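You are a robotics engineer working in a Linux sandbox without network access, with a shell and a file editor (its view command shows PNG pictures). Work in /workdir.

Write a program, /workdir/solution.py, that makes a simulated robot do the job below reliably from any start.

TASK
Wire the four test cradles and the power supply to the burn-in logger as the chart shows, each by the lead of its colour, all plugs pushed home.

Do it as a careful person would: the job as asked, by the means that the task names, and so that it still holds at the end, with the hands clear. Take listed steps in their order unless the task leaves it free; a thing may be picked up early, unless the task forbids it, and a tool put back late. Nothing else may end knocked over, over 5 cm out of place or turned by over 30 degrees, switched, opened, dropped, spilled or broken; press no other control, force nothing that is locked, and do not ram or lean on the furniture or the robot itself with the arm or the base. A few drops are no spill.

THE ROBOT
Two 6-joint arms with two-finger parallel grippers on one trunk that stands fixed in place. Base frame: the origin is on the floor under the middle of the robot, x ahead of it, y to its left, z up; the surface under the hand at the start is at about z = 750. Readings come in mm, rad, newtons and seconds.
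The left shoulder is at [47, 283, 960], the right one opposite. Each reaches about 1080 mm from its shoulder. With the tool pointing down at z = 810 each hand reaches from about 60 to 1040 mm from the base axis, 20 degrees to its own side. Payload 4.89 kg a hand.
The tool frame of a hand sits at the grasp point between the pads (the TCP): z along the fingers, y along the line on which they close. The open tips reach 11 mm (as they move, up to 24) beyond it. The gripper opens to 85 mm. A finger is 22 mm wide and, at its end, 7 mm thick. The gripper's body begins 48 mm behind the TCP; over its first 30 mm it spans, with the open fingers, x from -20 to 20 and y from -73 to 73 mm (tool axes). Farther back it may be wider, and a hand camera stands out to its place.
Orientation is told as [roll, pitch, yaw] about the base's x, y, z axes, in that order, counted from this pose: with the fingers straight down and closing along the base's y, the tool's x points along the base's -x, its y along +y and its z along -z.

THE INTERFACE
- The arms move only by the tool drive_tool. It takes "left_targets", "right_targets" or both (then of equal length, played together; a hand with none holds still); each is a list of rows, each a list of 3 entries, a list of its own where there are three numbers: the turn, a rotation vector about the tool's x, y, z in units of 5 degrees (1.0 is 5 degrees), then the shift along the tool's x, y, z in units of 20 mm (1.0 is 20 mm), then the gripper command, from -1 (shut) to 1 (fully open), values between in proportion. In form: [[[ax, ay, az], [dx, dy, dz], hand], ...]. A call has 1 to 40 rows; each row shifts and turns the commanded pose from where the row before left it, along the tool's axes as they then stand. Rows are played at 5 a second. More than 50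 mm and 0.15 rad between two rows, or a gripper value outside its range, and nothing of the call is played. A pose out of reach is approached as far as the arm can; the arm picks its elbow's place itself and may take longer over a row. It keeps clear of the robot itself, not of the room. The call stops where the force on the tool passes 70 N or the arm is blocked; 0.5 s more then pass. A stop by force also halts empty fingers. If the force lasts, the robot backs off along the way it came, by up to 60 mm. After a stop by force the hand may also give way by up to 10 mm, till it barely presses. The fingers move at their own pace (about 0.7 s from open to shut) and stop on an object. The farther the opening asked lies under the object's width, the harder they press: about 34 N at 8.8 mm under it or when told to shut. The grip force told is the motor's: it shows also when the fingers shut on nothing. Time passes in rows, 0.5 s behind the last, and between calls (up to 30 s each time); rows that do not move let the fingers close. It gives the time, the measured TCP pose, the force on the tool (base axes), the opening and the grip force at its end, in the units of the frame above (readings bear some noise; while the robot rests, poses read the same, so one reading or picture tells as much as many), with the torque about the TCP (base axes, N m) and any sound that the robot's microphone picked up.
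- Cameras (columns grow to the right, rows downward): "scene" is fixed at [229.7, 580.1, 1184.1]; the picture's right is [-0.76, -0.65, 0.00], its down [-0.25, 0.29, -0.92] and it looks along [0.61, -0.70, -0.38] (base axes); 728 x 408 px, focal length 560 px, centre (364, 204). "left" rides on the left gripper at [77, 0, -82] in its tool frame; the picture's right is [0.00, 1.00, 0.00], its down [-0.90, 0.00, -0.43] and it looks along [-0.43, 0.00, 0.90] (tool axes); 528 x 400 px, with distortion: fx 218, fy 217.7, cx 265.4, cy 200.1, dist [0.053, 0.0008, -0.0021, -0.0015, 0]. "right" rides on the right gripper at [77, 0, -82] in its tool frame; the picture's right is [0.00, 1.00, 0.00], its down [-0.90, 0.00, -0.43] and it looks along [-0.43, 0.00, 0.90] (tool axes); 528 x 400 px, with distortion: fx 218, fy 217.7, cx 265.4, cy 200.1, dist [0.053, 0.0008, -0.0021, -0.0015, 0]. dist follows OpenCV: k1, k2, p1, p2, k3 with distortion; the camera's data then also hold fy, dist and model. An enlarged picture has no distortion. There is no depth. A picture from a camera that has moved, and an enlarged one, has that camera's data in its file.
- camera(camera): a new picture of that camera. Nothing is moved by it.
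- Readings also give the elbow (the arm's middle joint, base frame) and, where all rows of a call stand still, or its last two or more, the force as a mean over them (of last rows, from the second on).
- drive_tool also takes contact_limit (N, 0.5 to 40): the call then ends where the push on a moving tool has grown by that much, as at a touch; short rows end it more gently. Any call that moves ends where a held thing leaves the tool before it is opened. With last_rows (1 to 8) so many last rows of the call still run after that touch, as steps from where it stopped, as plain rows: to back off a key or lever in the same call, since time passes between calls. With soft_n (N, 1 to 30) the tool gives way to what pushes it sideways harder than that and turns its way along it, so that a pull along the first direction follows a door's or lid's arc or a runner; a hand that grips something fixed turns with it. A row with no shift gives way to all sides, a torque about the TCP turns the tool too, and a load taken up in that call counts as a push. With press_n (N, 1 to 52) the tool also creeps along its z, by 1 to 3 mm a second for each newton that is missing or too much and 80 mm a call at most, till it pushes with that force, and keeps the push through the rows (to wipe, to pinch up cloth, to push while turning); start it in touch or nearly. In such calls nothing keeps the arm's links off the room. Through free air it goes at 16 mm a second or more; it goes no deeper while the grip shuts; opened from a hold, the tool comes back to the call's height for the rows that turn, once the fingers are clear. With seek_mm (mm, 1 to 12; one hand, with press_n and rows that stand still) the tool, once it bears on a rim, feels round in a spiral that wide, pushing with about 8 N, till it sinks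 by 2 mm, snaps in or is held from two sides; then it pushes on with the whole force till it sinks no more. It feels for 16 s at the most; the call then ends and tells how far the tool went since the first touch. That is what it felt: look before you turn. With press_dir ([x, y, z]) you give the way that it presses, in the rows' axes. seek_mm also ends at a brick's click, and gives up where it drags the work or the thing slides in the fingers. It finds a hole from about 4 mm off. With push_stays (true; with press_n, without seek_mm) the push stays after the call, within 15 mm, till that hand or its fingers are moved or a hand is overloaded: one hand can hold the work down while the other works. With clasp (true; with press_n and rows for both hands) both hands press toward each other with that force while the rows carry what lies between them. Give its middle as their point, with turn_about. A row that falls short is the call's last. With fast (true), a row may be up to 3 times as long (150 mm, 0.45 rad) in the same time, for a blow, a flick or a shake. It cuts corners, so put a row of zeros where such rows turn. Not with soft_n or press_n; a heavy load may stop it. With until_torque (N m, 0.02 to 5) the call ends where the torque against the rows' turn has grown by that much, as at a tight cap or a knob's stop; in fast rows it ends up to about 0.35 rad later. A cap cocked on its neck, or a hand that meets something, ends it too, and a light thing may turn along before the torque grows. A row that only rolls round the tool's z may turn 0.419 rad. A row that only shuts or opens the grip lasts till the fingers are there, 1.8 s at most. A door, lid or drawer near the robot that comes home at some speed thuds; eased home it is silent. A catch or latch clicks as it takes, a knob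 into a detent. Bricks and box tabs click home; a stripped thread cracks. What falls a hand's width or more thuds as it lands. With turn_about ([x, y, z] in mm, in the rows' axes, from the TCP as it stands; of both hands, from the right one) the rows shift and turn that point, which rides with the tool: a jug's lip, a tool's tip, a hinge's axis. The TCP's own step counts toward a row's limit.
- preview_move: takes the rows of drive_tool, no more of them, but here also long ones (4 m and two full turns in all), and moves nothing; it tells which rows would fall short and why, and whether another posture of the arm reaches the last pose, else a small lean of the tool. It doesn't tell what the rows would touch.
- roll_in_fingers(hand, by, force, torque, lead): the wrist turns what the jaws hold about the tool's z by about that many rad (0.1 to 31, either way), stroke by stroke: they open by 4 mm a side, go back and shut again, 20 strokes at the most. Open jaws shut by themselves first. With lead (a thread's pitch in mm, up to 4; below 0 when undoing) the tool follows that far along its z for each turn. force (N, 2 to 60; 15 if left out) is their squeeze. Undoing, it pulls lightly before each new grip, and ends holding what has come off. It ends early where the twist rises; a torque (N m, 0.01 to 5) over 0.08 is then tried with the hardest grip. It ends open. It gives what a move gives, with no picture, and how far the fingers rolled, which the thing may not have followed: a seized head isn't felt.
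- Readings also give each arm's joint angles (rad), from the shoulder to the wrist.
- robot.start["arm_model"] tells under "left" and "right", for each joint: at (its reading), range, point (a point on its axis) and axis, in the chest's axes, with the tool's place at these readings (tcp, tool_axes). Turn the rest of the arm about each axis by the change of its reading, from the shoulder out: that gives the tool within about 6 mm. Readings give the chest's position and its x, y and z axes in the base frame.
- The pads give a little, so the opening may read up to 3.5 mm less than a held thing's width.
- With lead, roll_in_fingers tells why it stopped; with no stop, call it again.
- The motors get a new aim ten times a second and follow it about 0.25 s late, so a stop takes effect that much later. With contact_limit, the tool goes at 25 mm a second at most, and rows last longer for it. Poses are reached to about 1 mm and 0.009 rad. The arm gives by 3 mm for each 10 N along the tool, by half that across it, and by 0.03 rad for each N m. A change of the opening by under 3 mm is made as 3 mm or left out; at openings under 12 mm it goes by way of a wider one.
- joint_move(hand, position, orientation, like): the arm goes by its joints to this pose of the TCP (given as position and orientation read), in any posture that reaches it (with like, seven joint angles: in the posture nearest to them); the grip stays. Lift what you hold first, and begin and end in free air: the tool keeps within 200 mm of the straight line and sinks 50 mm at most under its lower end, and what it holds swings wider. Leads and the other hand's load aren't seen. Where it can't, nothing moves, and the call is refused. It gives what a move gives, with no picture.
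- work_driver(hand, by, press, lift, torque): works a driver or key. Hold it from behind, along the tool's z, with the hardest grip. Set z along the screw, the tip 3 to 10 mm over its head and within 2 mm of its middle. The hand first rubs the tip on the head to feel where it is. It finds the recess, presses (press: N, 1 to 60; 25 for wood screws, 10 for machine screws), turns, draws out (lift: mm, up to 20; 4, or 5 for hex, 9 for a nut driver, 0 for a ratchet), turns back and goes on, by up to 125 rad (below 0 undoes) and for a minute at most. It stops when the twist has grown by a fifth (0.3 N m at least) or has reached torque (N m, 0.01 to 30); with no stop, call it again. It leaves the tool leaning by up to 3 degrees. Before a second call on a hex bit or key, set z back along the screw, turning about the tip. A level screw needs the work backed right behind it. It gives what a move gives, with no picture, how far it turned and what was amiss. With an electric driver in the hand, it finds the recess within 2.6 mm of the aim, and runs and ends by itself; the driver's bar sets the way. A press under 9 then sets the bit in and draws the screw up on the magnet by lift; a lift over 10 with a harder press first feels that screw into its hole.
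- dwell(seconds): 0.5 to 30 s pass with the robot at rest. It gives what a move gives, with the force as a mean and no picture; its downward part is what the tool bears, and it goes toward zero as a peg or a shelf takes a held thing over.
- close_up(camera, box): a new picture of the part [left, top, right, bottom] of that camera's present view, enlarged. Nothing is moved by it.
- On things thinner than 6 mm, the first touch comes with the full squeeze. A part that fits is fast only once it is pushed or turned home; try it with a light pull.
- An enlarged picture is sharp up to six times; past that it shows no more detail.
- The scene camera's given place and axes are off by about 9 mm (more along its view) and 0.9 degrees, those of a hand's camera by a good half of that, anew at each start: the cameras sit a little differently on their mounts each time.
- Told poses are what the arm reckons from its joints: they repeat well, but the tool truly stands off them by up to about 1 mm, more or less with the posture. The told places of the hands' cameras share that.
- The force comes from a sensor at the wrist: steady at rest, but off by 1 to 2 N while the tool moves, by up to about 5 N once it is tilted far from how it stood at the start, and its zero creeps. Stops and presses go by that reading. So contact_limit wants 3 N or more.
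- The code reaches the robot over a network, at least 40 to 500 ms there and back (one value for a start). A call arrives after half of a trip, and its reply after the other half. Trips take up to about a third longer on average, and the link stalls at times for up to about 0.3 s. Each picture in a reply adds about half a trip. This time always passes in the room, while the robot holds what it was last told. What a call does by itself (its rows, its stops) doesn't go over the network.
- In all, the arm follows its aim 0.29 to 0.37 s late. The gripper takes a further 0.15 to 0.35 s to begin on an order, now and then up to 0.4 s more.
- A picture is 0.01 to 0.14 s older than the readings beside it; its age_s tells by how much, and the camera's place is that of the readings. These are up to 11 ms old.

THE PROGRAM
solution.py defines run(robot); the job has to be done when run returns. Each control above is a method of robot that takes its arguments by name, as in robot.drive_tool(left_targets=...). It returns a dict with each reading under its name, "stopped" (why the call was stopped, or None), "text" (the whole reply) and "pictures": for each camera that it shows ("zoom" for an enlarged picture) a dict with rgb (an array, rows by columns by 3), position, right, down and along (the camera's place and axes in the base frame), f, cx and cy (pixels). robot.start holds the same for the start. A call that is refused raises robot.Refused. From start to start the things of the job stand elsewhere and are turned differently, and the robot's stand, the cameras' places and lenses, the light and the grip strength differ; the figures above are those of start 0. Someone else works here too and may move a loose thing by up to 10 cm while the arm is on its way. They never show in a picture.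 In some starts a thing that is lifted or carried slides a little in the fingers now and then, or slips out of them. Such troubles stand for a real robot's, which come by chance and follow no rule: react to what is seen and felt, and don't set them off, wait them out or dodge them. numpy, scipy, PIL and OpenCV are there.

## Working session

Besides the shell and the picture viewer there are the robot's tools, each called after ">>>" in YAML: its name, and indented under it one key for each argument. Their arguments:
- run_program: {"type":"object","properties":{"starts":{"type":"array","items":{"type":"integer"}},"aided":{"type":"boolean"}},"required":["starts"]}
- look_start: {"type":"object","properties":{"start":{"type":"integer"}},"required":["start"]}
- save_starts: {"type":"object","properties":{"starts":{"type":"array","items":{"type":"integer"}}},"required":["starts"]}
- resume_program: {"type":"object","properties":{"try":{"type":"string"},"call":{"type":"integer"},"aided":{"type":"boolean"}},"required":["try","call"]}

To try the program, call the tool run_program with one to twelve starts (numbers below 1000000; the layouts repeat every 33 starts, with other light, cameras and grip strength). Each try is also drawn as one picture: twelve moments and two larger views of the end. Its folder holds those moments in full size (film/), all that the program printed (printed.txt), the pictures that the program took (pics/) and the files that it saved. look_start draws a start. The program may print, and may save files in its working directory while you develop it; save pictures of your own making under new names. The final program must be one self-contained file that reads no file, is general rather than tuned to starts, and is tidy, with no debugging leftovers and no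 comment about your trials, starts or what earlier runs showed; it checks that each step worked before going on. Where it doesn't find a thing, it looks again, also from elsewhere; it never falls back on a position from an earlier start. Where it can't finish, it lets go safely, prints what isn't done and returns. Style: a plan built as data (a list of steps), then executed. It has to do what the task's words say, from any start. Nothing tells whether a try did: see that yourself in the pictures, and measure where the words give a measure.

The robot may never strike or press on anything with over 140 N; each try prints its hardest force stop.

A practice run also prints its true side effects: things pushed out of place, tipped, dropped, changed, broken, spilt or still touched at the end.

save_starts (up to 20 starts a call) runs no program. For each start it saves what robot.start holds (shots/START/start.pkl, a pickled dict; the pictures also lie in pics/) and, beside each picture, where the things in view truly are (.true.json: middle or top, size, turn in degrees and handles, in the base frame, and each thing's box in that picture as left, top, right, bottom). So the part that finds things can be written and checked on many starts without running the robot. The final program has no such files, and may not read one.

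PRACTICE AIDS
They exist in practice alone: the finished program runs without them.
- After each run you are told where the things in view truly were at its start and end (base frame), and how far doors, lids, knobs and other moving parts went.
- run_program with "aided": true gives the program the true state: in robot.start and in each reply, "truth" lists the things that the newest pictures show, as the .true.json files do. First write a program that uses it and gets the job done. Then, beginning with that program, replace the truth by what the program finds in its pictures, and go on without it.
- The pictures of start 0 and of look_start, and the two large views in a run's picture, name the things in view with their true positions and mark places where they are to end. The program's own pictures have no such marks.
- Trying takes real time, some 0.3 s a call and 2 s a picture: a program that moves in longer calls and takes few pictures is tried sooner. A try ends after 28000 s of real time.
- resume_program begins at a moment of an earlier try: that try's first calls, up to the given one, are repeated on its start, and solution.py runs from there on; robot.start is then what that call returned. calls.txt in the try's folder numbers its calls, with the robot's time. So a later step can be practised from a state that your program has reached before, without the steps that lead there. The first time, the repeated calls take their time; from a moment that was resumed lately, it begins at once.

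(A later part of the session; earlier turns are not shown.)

>>> run_program:
  starts: [211,224,199,201,202,204,207,210,212,214,215,216]
  aided: true

```text
start 211: the program ran to its end; ended at 806 s after 392 calls; force stops 0; side effects: none; picture: runs/021_start211/film.png
truly, at the start (base frame, mm): black lead middle [811.0, -1.0, 752.0]; round black plug middle [818.0, 221.0, 754.0], turned -2.0 degrees; round black plug middle [804.0, -223.0, 754.0], turned 178.0 degrees; red lead middle [763.0, -54.0, 753.0]; narrow red plug middle [758.0, 165.0, 754.0], turned 1.0 degrees; wide red plug middle [770.0, -273.0, 755.0], turned -170.0 degrees; blue lead middle [758.0, 28.0, 753.0]; narrow blue plug middle [776.0, 247.0, 754.0], turned -5.0 degrees; wide blue plug middle [740.0, -192.0, 754.0], turned 175.0 degrees; yellow lead middle [757.0, -165.0, 753.0]; wide yellow plug middle [715.0, 51.0, 754.0], turned 2.0 degrees; narrow yellow plug middle [814.0, -378.0, 754.0], turned -167.0 degrees; white lead middle [631.0, -95.0, 752.0]; wide white plug middle [631.0, 126.0, 754.0], turned 0.0 degrees; narrow white plug middle [632.0, -315.0, 754.0], turned -180.0 degrees; scroll wheel middle [920.0, -360.0, 830.0], turned to -0.0 degrees (shut 0.0, open 360.0)
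truly, at the end (base frame, mm): black lead middle [757.0, 157.0, 769.0]; round black plug middle [842.0, 310.0, 792.0], turned -90.0 degrees; round black plug middle [842.0, 5.0, 792.0], turned -90.0 degrees; red lead middle [752.0, 64.0, 769.0]; narrow red plug middle [840.0, 209.0, 792.0], turned -90.0 degrees; wide red plug middle [841.0, -78.0, 792.0], turned -90.0 degrees; blue lead middle [730.0, 26.0, 770.0]; narrow blue plug middle [840.0, 104.0, 792.0], turned -90.0 degrees; wide blue plug middle [841.0, -39.0, 792.0], turned -90.0 degrees; yellow lead middle [727.0, -201.0, 771.0]; wide yellow plug middle [841.0, -156.0, 792.0], turned -90.0 degrees; narrow yellow plug middle [840.0, -255.0, 792.0], turned -90.0 degrees; white lead middle [740.0, -238.0, 769.0]; wide white plug middle [841.0, -117.0, 792.0], turned -89.0 degrees; narrow white plug middle [840.0, -360.0, 791.0], turned -90.0 degrees; scroll wheel middle [921.0, 210.0, 830.0], turned to -0.0 degrees (shut 0.0, open 360.0)
truly, parts that move: scroll wheel turns from 0 (shut) to 360 (open) degrees: -0 at the start, -0 to -0 on the way, -0 at the end; right mouse button turns from 0 (shut) to 1 (open) degrees: -0 at the start, -0 to -0 on the way, -0 at the end; left mouse button turns from 0 (shut) to 1 (open) degrees: -0 at the start, -0 to -0 on the way, -0 at the end; yellow thumb button slides from 0 (shut) to 1 (open) mm: -0 at the start, -0 to -0 on the way, -0 at the end

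start 224: the program ran to its end; ended at 1354 s after 583 calls; force stops 0; side effects: none; picture: runs/021_start224/film.png
truly, at the start (base frame, mm): black lead middle [799.0, 25.0, 754.0]; round black plug middle [799.0, 246.0, 754.0], turned 0.0 degrees; round black plug middle [827.0, -193.0, 754.0], turned -163.0 degrees; red lead middle [798.0, -164.0, 753.0]; narrow red plug middle [820.0, 54.0, 755.0], turned -8.0 degrees; wide red plug middle [780.0, -384.0, 754.0], turned 175.0 degrees; blue lead middle [804.0, -51.0, 754.0]; narrow blue plug middle [820.0, 168.0, 754.0], turned -4.0 degrees; wide blue plug middle [818.0, -268.0, 755.0], turned -163.0 degrees; yellow lead middle [726.0, -75.0, 752.0]; wide yellow plug middle [720.0, 147.0, 754.0], turned 2.0 degrees; narrow yellow plug middle [732.0, -295.0, 754.0], turned -178.0 degrees; white lead middle [689.0, 84.0, 752.0]; wide white plug middle [736.0, 301.0, 754.0], turned -12.0 degrees; narrow white plug middle [643.0, -131.0, 754.0], turned 168.0 degrees; scroll wheel middle [921.0, 210.0, 830.0], turned to -0.0 degrees (shut 0.0, open 360.0)
truly, at the end (base frame, mm): black lead middle [757.0, 157.0, 769.0]; round black plug middle [842.0, 310.0, 792.0], turned -90.0 degrees; round black plug middle [842.0, 5.0, 792.0], turned -90.0 degrees; red lead middle [752.0, 64.0, 769.0]; narrow red plug middle [840.0, 209.0, 792.0], turned -90.0 degrees; wide red plug middle [841.0, -78.0, 792.0], turned -90.0 degrees; blue lead middle [730.0, 28.0, 770.0]; narrow blue plug middle [840.0, 104.0, 792.0], turned -90.0 degrees; wide blue plug middle [841.0, -39.0, 792.0], turned -90.0 degrees; yellow lead middle [727.0, -202.0, 771.0]; wide yellow plug middle [841.0, -156.0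, 792.0], turned -90.0 degrees; narrow yellow plug middle [840.0, -256.0, 792.0], turned -90.0 degrees; white lead middle [741.0, -237.0, 770.0]; wide white plug middle [841.0, -117.0, 792.0], turned -90.0 degrees; narrow white plug middle [840.0, -361.0, 792.0], turned -90.0 degrees; scroll wheel middle [920.0, -255.0, 830.0], turned to -0.0 degrees (shut 0.0, open 360.0)
truly, parts that move: scroll wheel turns from 0 (shut) to 360 (open) degrees: -0 at the start, -0 to -0 on the way, -0 at the end; right mouse button turns from 0 (shut) to 1 (open) degrees: -0 at the start, -0 to -0 on the way, -0 at the end; left mouse button turns from 0 (shut) to 1 (open) degrees: -0 at the start, -0 to -0 on the way, -0 at the end; yellow thumb button slides from 0 (shut) to 1 (open) mm: -0 at the start, -0 to -0 on the way, -0 at the end

start 199: the program ran to its end; ended at 887 s after 397 calls; force stops 0; side effects: none; picture: runs/021_start199/film.png
truly, at the start (base frame, mm): black lead middle [815.0, 6.0, 752.0]; round black plug middle [831.0, 227.0, 754.0], turned -4.0 degrees; round black plug middle [798.0, -215.0, 754.0], turned 176.0 degrees; red lead middle [776.0, -114.0, 753.0]; narrow red plug middle [741.0, 102.0, 755.0], turned 18.0 degrees; wide red plug middle [784.0, -335.0, 754.0], turned -179.0 degrees; blue lead middle [773.0, 84.0, 752.0]; narrow blue plug middle [818.0, 299.0, 754.0], turned -12.0 degrees; wide blue plug middle [727.0, -133.0, 754.0], turned 168.0 degrees; yellow lead middle [670.0, -135.0, 753.0]; wide yellow plug middle [629.0, 81.0, 754.0], turned 1.0 degrees; narrow yellow plug middle [712.0, -350.0, 754.0], turned -169.0 degrees; white lead middle [662.0, 10.0, 752.0]; wide white plug middle [674.0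, 229.0, 754.0], turned -3.0 degrees; narrow white plug middle [649.0, -208.0, 754.0], turned -175.0 degrees
truly, at the end (base frame, mm): black lead middle [758.0, 157.0, 769.0]; round black plug middle [842.0, 310.0, 792.0], turned -90.0 degrees; round black plug middle [842.0, 5.0, 792.0], turned -90.0 degrees; red lead middle [752.0, 64.0, 769.0]; narrow red plug middle [840.0, 209.0, 792.0], turned -90.0 degrees; wide red plug middle [841.0, -78.0, 792.0], turned -90.0 degrees; blue lead middle [730.0, 27.0, 770.0]; narrow blue plug middle [840.0, 104.0, 792.0], turned -90.0 degrees; wide blue plug middle [841.0, -39.0, 792.0], turned -90.0 degrees; yellow lead middle [727.0, -201.0, 771.0]; wide yellow plug middle [841.0, -156.0, 792.0], turned -90.0 degrees; narrow yellow plug middle [840.0, -255.0, 792.0], turned -90.0 degrees; white lead middle [741.0, -238.0, 770.0]; wide white plug middle [841.0, -117.0, 792.0], turned -90.0 degrees; narrow white plug middle [840.0, -360.0, 792.0], turned -90.0 degrees; scroll wheel middle [921.0, 210.0, 830.0], turned to -0.0 degrees (shut 0.0, open 360.0)
truly, parts that move: scroll wheel turns from 0 (shut) to 360 (open) degrees: -0 at the start, -0 to -0 on the way, -0 at the end; right mouse button turns from 0 (shut) to 1 (open) degrees: -0 at the start, -0 to -0 on the way, -0 at the end; left mouse button turns from 0 (shut) to 1 (open) degrees: -0 at the start, -0 to -0 on the way, -0 at the end

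start 201: the program ran to its end; ended at 930 s after 393 calls; force stops 0; side effects: none; picture: runs/021_start201/film.png
truly, at the start (base frame, mm): black lead middle [793.0, 33.0, 753.0]; round black plug middle [782.0, 254.0, 754.0], turned 4.0 degrees; round black plug middle [805.0, -188.0, 755.0], turned -175.0 degrees; red lead middle [775.0, -57.0, 752.0]; narrow red plug middle [746.0, 160.0, 754.0], turned 15.0 degrees; wide red plug middle [792.0, -278.0, 754.0], turned 179.0 degrees; blue lead middle [727.0, -2.0, 752.0]; narrow blue plug middle [720.0, 219.0, 754.0], turned 2.0 degrees; wide blue plug middle [733.0, -223.0, 754.0], turned -178.0 degrees; yellow lead middle [778.0, -156.0, 753.0]; wide yellow plug middle [822.0, 58.0, 754.0], turned -8.0 degrees; narrow yellow plug middle [756.0, -369.0, 754.0], turned -170.0 degrees; white lead middle [645.0, -73.0, 752.0]; wide white plug middle [678.0, 146.0, 754.0], turned -8.0 degrees; narrow white plug middle [613.0, -291.0, 754.0], turned 172.0 degrees; scroll wheel middle [920.0, -255.0, 830.0], turned to -0.0 degrees (shut 0.0, open 360.0)
truly, at the end (base frame, mm): black lead middle [756.0, 155.0, 771.0]; round black plug middle [842.0, 310.0, 792.0], turned -90.0 degrees; round black plug middle [842.0, 5.0, 792.0], turned -90.0 degrees; red lead middle [752.0, 66.0, 768.0]; narrow red plug middle [840.0, 209.0, 792.0], turned -90.0 degrees; wide red plug middle [841.0, -78.0, 792.0], turned -90.0 degrees; blue lead middle [730.0, 27.0, 770.0]; narrow blue plug middle [840.0, 105.0, 792.0], turned -90.0 degrees; wide blue plug middle [841.0, -40.0, 792.0], turned -90.0 degrees; yellow lead middle [727.0, -202.0, 771.0]; wide yellow plug middle [841.0, -157.0,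 792.0], turned -90.0 degrees; narrow yellow plug middle [840.0, -256.0, 792.0], turned -90.0 degrees; white lead middle [741.0, -238.0, 770.0]; wide white plug middle [841.0, -118.0, 792.0], turned -90.0 degrees; narrow white plug middle [840.0, -361.0, 792.0], turned -90.0 degrees; scroll wheel middle [920.0, -255.0, 830.0], turned to -0.0 degrees (shut 0.0, open 360.0)
truly, parts that move: scroll wheel turns from 0 (shut) to 360 (open) degrees: -0 at the start, -0 to -0 on the way, -0 at the end; right mouse button turns from 0 (shut) to 1 (open) degrees: -0 at the start, -0 to -0 on the way, -0 at the end; left mouse button turns from 0 (shut) to 1 (open) degrees: -0 at the start, -0 to -0 on the way, -0 at the end; yellow thumb button slides from 0 (shut) to 1 (open) mm: -0 at the start, -0 to -0 on the way, -0 at the end

start 202: the program ran to its end; ended at 843 s after 406 calls; force stops 0; side effects: none; picture: runs/021_start202/film.png
truly, at the start (base frame, mm): black lead middle [814.0, 89.0, 752.0]; round black plug middle [807.0, 311.0, 754.0], turned 2.0 degrees; round black plug middle [820.0, -132.0, 754.0], turned -178.0 degrees; red lead middle [799.0, 0.0, 752.0]; narrow red plug middle [776.0, 219.0, 754.0], turned 6.0 degrees; wide red plug middle [821.0, -220.0, 754.0], turned -174.0 degrees; blue lead middle [672.0, -21.0, 753.0]; narrow blue plug middle [718.0, 193.0, 754.0], turned -14.0 degrees; wide blue plug middle [644.0, -240.0, 754.0], turned 170.0 degrees; yellow lead middle [731.0, -139.0, 752.0]; wide yellow plug middle [707.0, 81.0, 754.0], turned 13.0 degrees; narrow yellow plug middle [752.0, -358.0, 754.0], turned -174.0 degrees; white lead middle [663.0, -103.0, 752.0]; wide white plug middle [647.0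, 116.0, 754.0], turned 5.0 degrees; narrow white plug middle [680.0, -321.0, 754.0], turned -180.0 degrees; scroll wheel middle [920.0, -360.0, 830.0], turned to -0.0 degrees (shut 0.0, open 360.0)
truly, at the end (base frame, mm): black lead middle [758.0, 157.0, 770.0]; round black plug middle [842.0, 310.0, 792.0], turned -90.0 degrees; round black plug middle [842.0, 5.0, 792.0], turned -90.0 degrees; red lead middle [752.0, 64.0, 769.0]; narrow red plug middle [840.0, 209.0, 792.0], turned -90.0 degrees; wide red plug middle [841.0, -78.0, 792.0], turned -90.0 degrees; blue lead middle [730.0, 26.0, 770.0]; narrow blue plug middle [840.0, 104.0, 792.0], turned -90.0 degrees; wide blue plug middle [841.0, -39.0, 792.0], turned -90.0 degrees; yellow lead middle [726.0, -202.0, 770.0]; wide yellow plug middle [840.0, -156.0, 792.0], turned -90.0 degrees; narrow yellow plug middle [840.0, -255.0, 792.0], turned -90.0 degrees; white lead middle [740.0, -239.0, 771.0]; wide white plug middle [841.0, -117.0, 792.0], turned -90.0 degrees; narrow white plug middle [839.0, -360.0, 793.0], turned -90.0 degrees; scroll wheel middle [920.0, -255.0, 830.0], turned to -0.0 degrees (shut 0.0, open 360.0)
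truly, parts that move: scroll wheel turns from 0 (shut) to 360 (open) degrees: -0 at the start, -0 to -0 on the way, -0 at the end; right mouse button turns from 0 (shut) to 1 (open) degrees: -0 at the start, -0 to -0 on the way, -0 at the end; left mouse button turns from 0 (shut) to 1 (open) degrees: -0 at the start, -0 to -0 on the way, -0 at the end; yellow thumb button slides from 0 (shut) to 1 (open) mm: -0 at the start, -0 to -0 on the way, -0 at the end

start 204: the program ran to its end; ended at 731 s after 373 calls; force stops 0; side effects: none; picture: runs/021_start204/film.png
truly, at the start (base frame, mm): black lead middle [816.0, -109.0, 752.0]; round black plug middle [811.0, 112.0, 754.0], turned 1.0 degrees; round black plug middle [820.0, -331.0, 754.0], turned -179.0 degrees; red lead middle [773.0, -95.0, 752.0]; narrow red plug middle [772.0, 124.0, 754.0], turned -2.0 degrees; wide red plug middle [770.0, -315.0, 754.0], turned 180.0 degrees; blue lead middle [764.0, 22.0, 753.0]; narrow blue plug middle [801.0, 236.0, 754.0], turned -9.0 degrees; wide blue plug middle [734.0, -192.0, 754.0], turned -176.0 degrees; yellow lead middle [675.0, -135.0, 752.0]; wide yellow plug middle [627.0, 81.0, 754.0], turned 9.0 degrees; narrow yellow plug middle [721.0, -350.0, 754.0], turned -168.0 degrees; white lead middle [681.0, 28.0, 753.0]; wide white plug middle [737.0, 241.0, 754.0], turned -12.0 degrees; narrow white plug middle [641.0, -185.0, 754.0], turned -176.0 degrees
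truly, at the end (base frame, mm): black lead middle [757.0, 107.0, 769.0]; round black plug middle [842.0, 260.0, 792.0], turned -90.0 degrees; round black plug middle [842.0, -45.0, 792.0], turned -90.0 degrees; red lead middle [752.0, 15.0, 769.0]; narrow red plug middle [840.0, 160.0, 792.0], turned -90.0 degrees; wide red plug middle [841.0, -128.0, 792.0], turned -90.0 degrees; blue lead middle [730.0, -23.0, 770.0]; narrow blue plug middle [840.0, 55.0, 792.0], turned -90.0 degrees; wide blue plug middle [841.0, -89.0, 792.0], turned -90.0 degrees; yellow lead middle [728.0, -253.0, 769.0]; wide yellow plug middle [841.0, -206.0, 792.0], turned -90.0 degrees; narrow yellow plug middle [840.0, -305.0, 792.0], turned -90.0 degrees; white lead middle [739.0, -284.0, 774.0]; wide white plug middle [841.0, -167.0, 792.0], turned -90.0 degrees; narrow white plug middle [839.0, -410.0, 792.0], turned -90.0 degrees; scroll wheel middle [920.0, 160.0, 830.0], turned to -0.0 degrees (shut 0.0, open 360.0)
truly, parts that move: right mouse button turns from 0 (shut) to 1 (open) degrees: -0 at the start, -0 to -0 on the way, -0 at the end; scroll wheel turns from 0 (shut) to 360 (open) degrees: -0 at the start, -0 to -0 on the way, -0 at the end; left mouse button turns from 0 (shut) to 1 (open) degrees: -0 at the start, -0 to -0 on the way, -0 at the end

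start 207: the program ran to its end; ended at 682 s after 371 calls; force stops 0; side effects: none; picture: runs/021_start207/film.png
truly, at the start (base frame, mm): black lead middle [787.0, 165.0, 752.0]; round black plug middle [789.0, 386.0, 754.0], turned -1.0 degrees; round black plug middle [786.0, -54.0, 754.0], turned -170.0 degrees; red lead middle [762.0, 12.0, 753.0]; narrow red plug middle [756.0, 232.0, 754.0], turned 1.0 degrees; wide red plug middle [766.0, -210.0, 754.0], turned -178.0 degrees; blue lead middle [792.0, 73.0, 753.0]; narrow blue plug middle [773.0, 292.0, 754.0], turned 5.0 degrees; wide blue plug middle [807.0, -148.0, 754.0], turned -176.0 degrees; yellow lead middle [765.0, -114.0, 752.0]; wide yellow plug middle [705.0, 100.0, 754.0], turned 15.0 degrees; narrow yellow plug middle [825.0, -326.0, 754.0], turned -164.0 degrees; white lead middle [698.0, -41.0, 752.0]; wide white plug middle [673.0, 179.0, 754.0], turned 7.0 degrees; narrow white plug middle [724.0, -260.0, 754.0], turned -173.0 degrees; scroll wheel middle [921.0, 310.0, 830.0], turned to -0.0 degrees (shut 0.0, open 360.0)
truly, at the end (base frame, mm): black lead middle [758.0, 257.0, 769.0]; round black plug middle [842.0, 410.0, 792.0], turned -90.0 degrees; round black plug middle [842.0, 105.0, 792.0], turned -90.0 degrees; red lead middle [752.0, 164.0, 769.0]; narrow red plug middle [840.0, 310.0, 792.0], turned -90.0 degrees; wide red plug middle [841.0, 22.0, 792.0], turned -90.0 degrees; blue lead middle [730.0, 127.0, 770.0]; narrow blue plug middle [840.0, 204.0, 792.0], turned -90.0 degrees; wide blue plug middle [841.0, 60.0, 792.0], turned -90.0 degrees; yellow lead middle [727.0, -101.0, 771.0]; wide yellow plug middle [841.0, -56.0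, 792.0], turned -90.0 degrees; narrow yellow plug middle [840.0, -155.0, 792.0], turned -90.0 degrees; white lead middle [741.0, -138.0, 770.0]; wide white plug middle [841.0, -17.0, 792.0], turned -90.0 degrees; narrow white plug middle [840.0, -260.0, 792.0], turned -90.0 degrees; scroll wheel middle [921.0, 310.0, 830.0], turned to -0.0 degrees (shut 0.0, open 360.0)
truly, parts that move: scroll wheel turns from 0 (shut) to 360 (open) degrees: -0 at the start, -0 to -0 on the way, -0 at the end; right mouse button turns from 0 (shut) to 1 (open) degrees: -0 at the start, -0 to -0 on the way, -0 at the end; left mouse button turns from 0 (shut) to 1 (open) degrees: -0 at the start, -0 to -0 on the way, -0 at the end

start 210: the program ran to its end; ended at 697 s after 371 calls; force stops 0; side effects: none; picture: runs/021_start210/film.png
truly, at the start (base frame, mm): black lead middle [812.0, -2.0, 752.0]; round black plug middle [803.0, 219.0, 754.0], turned 2.0 degrees; round black plug middle [820.0, -224.0, 754.0], turned -178.0 degrees; red lead middle [786.0, -71.0, 752.0]; narrow red plug middle [756.0, 147.0, 754.0], turned 8.0 degrees; wide red plug middle [815.0, -291.0, 754.0], turned -172.0 degrees; blue lead middle [742.0, 43.0, 752.0]; narrow blue plug middle [737.0, 263.0, 754.0], turned 1.0 degrees; wide blue plug middle [747.0, -178.0, 754.0], turned -179.0 degrees; yellow lead middle [722.0, -87.0, 752.0]; wide yellow plug middle [712.0, 133.0, 754.0], turned 1.0 degrees; narrow yellow plug middle [725.0, -306.0, 754.0], turned -174.0 degrees; white lead middle [693.0, -100.0, 753.0]; wide white plug middle [661.0, 116.0, 754.0], turned 12.0 degrees; narrow white plug middle [754.0, -307.0, 755.0], turned -154.0 degrees;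 scroll wheel middle [921.0, 210.0, 830.0], turned to -0.0 degrees (shut 0.0, open 360.0)
truly, at the end (base frame, mm): black lead middle [757.0, 157.0, 769.0]; round black plug middle [842.0, 310.0, 792.0], turned -90.0 degrees; round black plug middle [842.0, 5.0, 791.0], turned -91.0 degrees; red lead middle [752.0, 64.0, 769.0]; narrow red plug middle [840.0, 209.0, 792.0], turned -89.0 degrees; wide red plug middle [841.0, -78.0, 792.0], turned -90.0 degrees; blue lead middle [730.0, 27.0, 770.0]; narrow blue plug middle [840.0, 104.0, 792.0], turned -90.0 degrees; wide blue plug middle [841.0, -39.0, 792.0], turned -90.0 degrees; yellow lead middle [726.0, -203.0, 771.0]; wide yellow plug middle [840.0, -156.0, 792.0], turned -90.0 degrees; narrow yellow plug middle [840.0, -255.0, 792.0], turned -90.0 degrees; white lead middle [741.0, -238.0, 769.0]; wide white plug middle [841.0, -117.0, 792.0], turned -90.0 degrees; narrow white plug middle [840.0, -360.0, 791.0], turned -90.0 degrees; scroll wheel middle [921.0, 210.0, 830.0], turned to -0.0 degrees (shut 0.0, open 360.0)
truly, parts that move: scroll wheel turns from 0 (shut) to 360 (open) degrees: -0 at the start, -0 to -0 on the way, -0 at the end; right mouse button turns from 0 (shut) to 1 (open) degrees: -0 at the start, -0 to -0 on the way, -0 at the end; left mouse button turns from 0 (shut) to 1 (open) degrees: -0 at the start, -0 to -0 on the way, -0 at the end

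start 212: the program ran to its end; ended at 692 s after 370 calls; force stops 0; side effects: none; picture: runs/021_start212/film.png
truly, at the start (base frame, mm): black lead middle [819.0, -13.0, 752.0]; round black plug middle [819.0, 209.0, 754.0], turned 0.0 degrees; round black plug middle [819.0, -234.0, 754.0], turned -180.0 degrees; red lead middle [798.0, -93.0, 752.0]; narrow red plug middle [793.0, 127.0, 754.0], turned 6.0 degrees; wide red plug middle [789.0, -314.0, 754.0], turned 178.0 degrees; blue lead middle [752.0, -8.0, 753.0]; narrow blue plug middle [760.0, 212.0, 754.0], turned -2.0 degrees; wide blue plug middle [741.0, -230.0, 755.0], turned 176.0 degrees; yellow lead middle [745.0, -169.0, 752.0]; wide yellow plug middle [706.0, 49.0, 754.0], turned 10.0 degrees; narrow yellow plug middle [782.0, -386.0, 754.0], turned -170.0 degrees; white lead middle [686.0, -19.0, 752.0]; wide white plug middle [683.0, 203.0, 754.0], turned 1.0 degrees; narrow white plug middle [690.0, -239.0, 754.0], turned -179.0 degrees; scroll wheel middle [921.0, 160.0, 830.0], turned to -0.0 degrees (shut 0.0, open 360.0)
truly, at the end (base frame, mm): black lead middle [757.0, 107.0, 770.0]; round black plug middle [842.0, 260.0, 792.0], turned -90.0 degrees; round black plug middle [842.0, -45.0, 792.0], turned -90.0 degrees; red lead middle [752.0, 14.0, 769.0]; narrow red plug middle [840.0, 159.0, 792.0], turned -90.0 degrees; wide red plug middle [841.0, -128.0, 792.0], turned -91.0 degrees; blue lead middle [730.0, -23.0, 770.0]; narrow blue plug middle [840.0, 54.0, 792.0], turned -90.0 degrees; wide blue plug middle [841.0, -89.0, 792.0], turned -90.0 degrees; yellow lead middle [727.0, -252.0, 771.0]; wide yellow plug middle [841.0, -206.0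, 792.0], turned -90.0 degrees; narrow yellow plug middle [840.0, -305.0, 792.0], turned -90.0 degrees; white lead middle [741.0, -287.0, 770.0]; wide white plug middle [841.0, -167.0, 792.0], turned -90.0 degrees; narrow white plug middle [840.0, -410.0, 792.0], turned -90.0 degrees; scroll wheel middle [921.0, 160.0, 830.0], turned to -0.0 degrees (shut 0.0, open 360.0)
truly, parts that move: scroll wheel turns from 0 (shut) to 360 (open) degrees: -0 at the start, -0 to -0 on the way, -0 at the end; right mouse button turns from 0 (shut) to 1 (open) degrees: -0 at the start, -0 to -0 on the way, -0 at the end; left mouse button turns from 0 (shut) to 1 (open) degrees: -0 at the start, -0 to -0 on the way, -0 at the end

start 214: the program ran to its end; ended at 748 s after 369 calls; force stops 0; side effects: none; picture: runs/021_start214/film.png
truly, at the start (base frame, mm): black lead middle [863.0, 7.0, 752.0]; round black plug middle [873.0, 229.0, 754.0], turned -3.0 degrees; round black plug middle [852.0, -214.0, 754.0], turned 177.0 degrees; red lead middle [804.0, -223.0, 752.0]; narrow red plug middle [828.0, -4.0, 754.0], turned -6.0 degrees; wide red plug middle [780.0, -443.0, 754.0], turned 174.0 degrees; blue lead middle [800.0, -48.0, 753.0]; narrow blue plug middle [798.0, 173.0, 754.0], turned 0.0 degrees; wide blue plug middle [806.0, -269.0, 757.0], turned -178.0 degrees; yellow lead middle [773.0, -150.0, 753.0]; wide yellow plug middle [730.0, 55.0, 755.0], turned 36.0 degrees; narrow yellow plug middle [767.0, -367.0, 754.0], turned -177.0 degrees; white lead middle [747.0, -53.0, 752.0]; wide white plug middle [752.0, 161.0, 754.0], turned 13.0 degrees; narrow white plug middle [743.0, -268.0, 754.0], turned -178.0 degrees
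truly, at the end (base frame, mm): black lead middle [807.0, 107.0, 769.0]; round black plug middle [892.0, 260.0, 792.0], turned -90.0 degrees; round black plug middle [892.0, -45.0, 792.0], turned -90.0 degrees; red lead middle [801.0, 14.0, 769.0]; narrow red plug middle [889.0, 159.0, 792.0], turned -90.0 degrees; wide red plug middle [891.0, -128.0, 792.0], turned -90.0 degrees; blue lead middle [780.0, -23.0, 770.0]; narrow blue plug middle [890.0, 54.0, 792.0], turned -89.0 degrees; wide blue plug middle [891.0, -89.0, 792.0], turned -90.0 degrees; yellow lead middle [777.0, -252.0, 771.0]; wide yellow plug middle [891.0, -206.0, 792.0], turned -90.0 degrees; narrow yellow plug middle [890.0, -305.0, 792.0], turned -90.0 degrees; white lead middle [790.0, -288.0, 770.0]; wide white plug middle [891.0, -167.0, 792.0], turned -90.0 degrees; narrow white plug middle [889.0, -410.0, 792.0], turned -90.0 degrees; scroll wheel middle [970.0, -305.0, 830.0], turned to -0.0 degrees (shut 0.0, open 360.0)
truly, parts that move: scroll wheel turns from 0 (shut) to 360 (open) degrees: -0 at the start, -0 to -0 on the way, -0 at the end; right mouse button turns from 0 (shut) to 1 (open) degrees: -0 at the start, -0 to -0 on the way, -0 at the end; left mouse button turns from 0 (shut) to 1 (open) degrees: -0 at the start, -0 to -0 on the way, -0 at the end; yellow thumb button slides from 0 (shut) to 1 (open) mm: -0 at the start, -0 to -0 on the way, -0 at the end

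start 215: the program ran to its end; ended at 731 s after 392 calls; force stops 0; side effects: none; picture: runs/021_start215/film.png
truly, at the start (base frame, mm): black lead middle [803.0, -55.0, 752.0]; round black plug middle [817.0, 166.0, 754.0], turned -4.0 degrees; round black plug middle [789.0, -276.0, 754.0], turned 176.0 degrees; red lead middle [811.0, -181.0, 752.0]; narrow red plug middle [828.0, 38.0, 754.0], turned -4.0 degrees; wide red plug middle [794.0, -402.0, 754.0], turned 176.0 degrees; blue lead middle [732.0, -31.0, 752.0]; narrow blue plug middle [730.0, 189.0, 754.0], turned -1.0 degrees; wide blue plug middle [747.0, -252.0, 754.0], turned -173.0 degrees; yellow lead middle [679.0, -102.0, 752.0]; wide yellow plug middle [619.0, 111.0, 754.0], turned 16.0 degrees; narrow yellow plug middle [739.0, -314.0, 754.0], turned -164.0 degrees; white lead middle [632.0, -213.0, 752.0]; wide white plug middle [623.0, 8.0, 754.0], turned 3.0 degrees; narrow white plug middle [643.0, -433.0, 754.0], turned -177.0 degrees; scroll wheel middle [920.0, -355.0, 830.0], turned to -0.0 degrees (shut 0.0, open 360.0)
truly, at the end (base frame, mm): black lead middle [757.0, 57.0, 770.0]; round black plug middle [842.0, 210.0, 792.0], turned -90.0 degrees; round black plug middle [842.0, -95.0, 792.0], turned -90.0 degrees; red lead middle [751.0, -36.0, 769.0]; narrow red plug middle [840.0, 109.0, 792.0], turned -90.0 degrees; wide red plug middle [840.0, -178.0, 792.0], turned -91.0 degrees; blue lead middle [730.0, -75.0, 770.0]; narrow blue plug middle [840.0, 4.0, 792.0], turned -90.0 degrees; wide blue plug middle [841.0, -139.0, 792.0], turned -90.0 degrees; yellow lead middle [727.0, -303.0, 769.0]; wide yellow plug middle [841.0, -256.0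, 792.0], turned -90.0 degrees; narrow yellow plug middle [840.0, -356.0, 792.0], turned -90.0 degrees; white lead middle [740.0, -335.0, 774.0]; wide white plug middle [841.0, -217.0, 792.0], turned -90.0 degrees; narrow white plug middle [840.0, -460.0, 792.0], turned -90.0 degrees; scroll wheel middle [921.0, 110.0, 830.0], turned to -0.0 degrees (shut 0.0, open 360.0)
truly, parts that move: scroll wheel turns from 0 (shut) to 360 (open) degrees: -0 at the start, -0 to -0 on the way, -0 at the end; right mouse button turns from 0 (shut) to 1 (open) degrees: -0 at the start, -0 to -0 on the way, -0 at the end; left mouse button turns from 0 (shut) to 1 (open) degrees: -0 at the start, -0 to -0 on the way, -0 at the end

start 216: the program ran to its end; ended at 689 s after 375 calls; force stops 0; side effects: none; picture: runs/021_start216/film.png
truly, at the start (base frame, mm): black lead middle [800.0, 5.0, 752.0]; round black plug middle [779.0, 225.0, 754.0], turned 13.0 degrees; round black plug middle [817.0, -216.0, 754.0], turned -175.0 degrees; red lead middle [789.0, -125.0, 754.0]; narrow red plug middle [763.0, 90.0, 754.0], turned 7.0 degrees; wide red plug middle [791.0, -343.0, 754.0], turned -176.0 degrees; blue lead middle [788.0, -57.0, 752.0]; narrow blue plug middle [777.0, 163.0, 754.0], turned 6.0 degrees; wide blue plug middle [810.0, -276.0, 754.0], turned -166.0 degrees; yellow lead middle [671.0, -110.0, 752.0]; wide yellow plug middle [624.0, 106.0, 754.0], turned 12.0 degrees; narrow yellow plug middle [719.0, -325.0, 754.0], turned -167.0 degrees; white lead middle [666.0, -10.0, 753.0]; wide white plug middle [660.0, 211.0, 754.0], turned 2.0 degrees; narrow white plug middle [677.0, -229.0, 754.0], turned -172.0 degrees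; scroll wheel middle [921.0, 160.0, 830.0], turned to -0.0 degrees (shut 0.0, open 360.0)
truly, at the end (base frame, mm): black lead middle [757.0, 107.0, 769.0]; round black plug middle [842.0, 260.0, 792.0], turned -90.0 degrees; round black plug middle [842.0, -45.0, 792.0], turned -90.0 degrees; red lead middle [752.0, 14.0, 769.0]; narrow red plug middle [840.0, 159.0, 792.0], turned -90.0 degrees; wide red plug middle [841.0, -128.0, 792.0], turned -90.0 degrees; blue lead middle [730.0, -23.0, 770.0]; narrow blue plug middle [840.0, 54.0, 792.0], turned -90.0 degrees; wide blue plug middle [841.0, -89.0, 792.0], turned -90.0 degrees; yellow lead middle [727.0, -253.0, 769.0]; wide yellow plug middle [841.0, -206.0, 792.0], turned -90.0 degrees; narrow yellow plug middle [840.0, -305.0, 792.0], turned -90.0 degrees; white lead middle [740.0, -285.0, 774.0]; wide white plug middle [841.0, -167.0, 792.0], turned -89.0 degrees; narrow white plug middle [840.0, -410.0, 792.0], turned -90.0 degrees; scroll wheel middle [920.0, -305.0, 830.0], turned to -0.0 degrees (shut 0.0, open 360.0)
truly, parts that move: scroll wheel turns from 0 (shut) to 360 (open) degrees: -0 at the start, -0 to -0 on the way, -0 at the end; right mouse button turns from 0 (shut) to 1 (open) degrees: -0 at the start, -0 to -0 on the way, -0 at the end; left mouse button turns from 0 (shut) to 1 (open) degrees: -0 at the start, -0 to -0 on the way, -0 at the end; yellow thumb button slides from 0 (shut) to 1 (open) mm: -0 at the start, -0 to -0 on the way, -0 at the end
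```

```bash
cd /workdir && cp -r src dev/src_021 2>/dev/null; python sm.py 'runs/021_*'; grep make_plan runs/021_start224/log.txt | cut -c1-150
```

```text
199(1) 10/10: Y= W= R= B=r10 K=OD#118 K= Kr+ Kl+ Ww+ Wn+ Rw+ Rn+ Yw+ Yn+ Bw+ Bn+ real=1181
201(3) 10/10: W= K= Y=OD#72 Y= B= R= Rw+ Rn+ Ww+ Wn+ Kr+ Kl+ Yw+ Yn+ Bw+ Bn+ real=1207
202(4) 10/10: B= Y= W= R=OD#95 R= K=r13 Kr+ Kl+ Ww+ Wn+h~#235 Rw+ Rn+ Yw+ Yn+h#332 Bw+ Bn+ real=1146
204(6) 10/10: W= Y= B= K=r10r13 R= Kr+ Kl+ Yw+ Yn+ Rw+ Rn+ Ww+ Wn+ Bw+ Bn+ real=1058
207(9) 10/10: B=r10r10 W= R= Y= K= Kr+ Kl+ Ww+ Wn+ Rw+ Rn+ Yw+ Yn+ Bw+ Bn+ real=997
210(12) 10/10: B= W= Y= R=r13 K=r13 Kr+ Kl+ Ww+ Wn+ Rw+ Rn+ Yw+ Yn+ Bw+ Bn+ real=1029
211(13) 10/10: W= Y=DX#49 R=r10 Y=r10 B= K=r13 Kr+ Kl+ Ww+ Wn+ Rw+ Rn+ Yw+ Yn+ Bw+ Bn+ real=1122
212(14) 10/10: B=r10 W= Y= K=r13r10 R= Kr+ Kl+ Ww+ Wn+ Rw+ Rn+ Yw+ Yn+ Bw+ Bn+ real=1011
214(16) 10/10: B= Y= W= K=r13 R= Kr+ Kl+ Ww+ Wn+ Rw+ Rn+ Yw+ Yn+ Bw+ Bn+ real=1052
215(17) 10/10: W= Y= R=OD#71 R= B= K=r13 Kr+ Kl+ Yw+ Yn+ Rw+ Rn+ Ww+ Wn+ Bw+ Bn+ real=1103
216(18) 10/10: W= Y= R= K=r10 B= Kr+ Kl+ Yw+ Yn+ Rw+ Rn+ Ww+ Wn+ Bw+ Bn+ real=1042
224(26) 10/10: W= Y= K=r15 B=DX#96 B=DX#116 B=DX#135 B=DX#154 R=DX#174 R=DX#193 R=DX#212 R=r6DX#231 R=r6DX#250 R=r13 B=DX#294 B=D#314 B= Kr+ Kl+ Ww+ Wn+ Rw+ Rn+ Yw+ Yn+ Bw+ Bn+ real=1865
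> make_plan white>R190 yellow>R236 black>L140 blue>L236 red>L190 | red/blue 6.6 red/black 0.4 blue/red 8.9 black/red 6.5 black/blue 7.8
> make_plan blue>L236 red>L190 | red/blue 3.3 blue/red 1.8
> make_plan blue>L236 red>L190 | red/blue 3.8 blue/red 2.0
> make_plan blue>L236 red>L190 | red/blue 2.6 blue/red 2.0
> make_plan red>L190 blue>L236 | red/blue 2.8 blue/red 2.5
> make_plan red>L190 blue>L236 | red/blue 2.7 blue/red 2.8
> make_plan red>L190 blue>L236 | red/blue 3.9 blue/red 1.9
> make_plan red>L190 blue>L236 | red/blue 5.0 blue/red 2.5
> make_plan red>L190 blue>L236 | red/blue 9.4 blue/red 2.7
> make_plan red>L190 blue>L236 | red/blue 4.8 blue/red 3.0
> make_plan blue>L236 | red/blue 1.1 blue/white 2.5 black/blue 1.2
> make_plan blue>L236 | blue/black 1.8
> make_plan  | 
```

```bash
cd /workdir; ls; wc -l src/*.py dev/hooks.py; cat mk.sh; ls runs | tail -20
```

```text
blk.sh
dev
lg.sh
mk.sh
montage.py
pics
pk.py
runs
shots
sm.py
solution.py
src
start0
tr.py
v
  267 src/10_core.py
  105 src/20_calib.py
  261 src/30_bench.py
  183 src/40_row.py
   82 src/50_grips.py
   94 src/60_held.py
   81 src/65_plan.py
  597 src/70_job.py
  107 dev/hooks.py
 1777 total
#!/bin/sh
cd /workdir && cat src/*.py dev/hooks.py "$@" > solution.py && python -c "import ast;ast.parse(open('solution.py').read())"
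019_start178
019_start180
019_start184
019_start186
019_start188
019_start191
019_start196
020_start191
021_start199
021_start201
021_start202
021_start204
021_start207
021_start210
021_start211
021_start212
021_start214
021_start215
021_start216
021_start224
```

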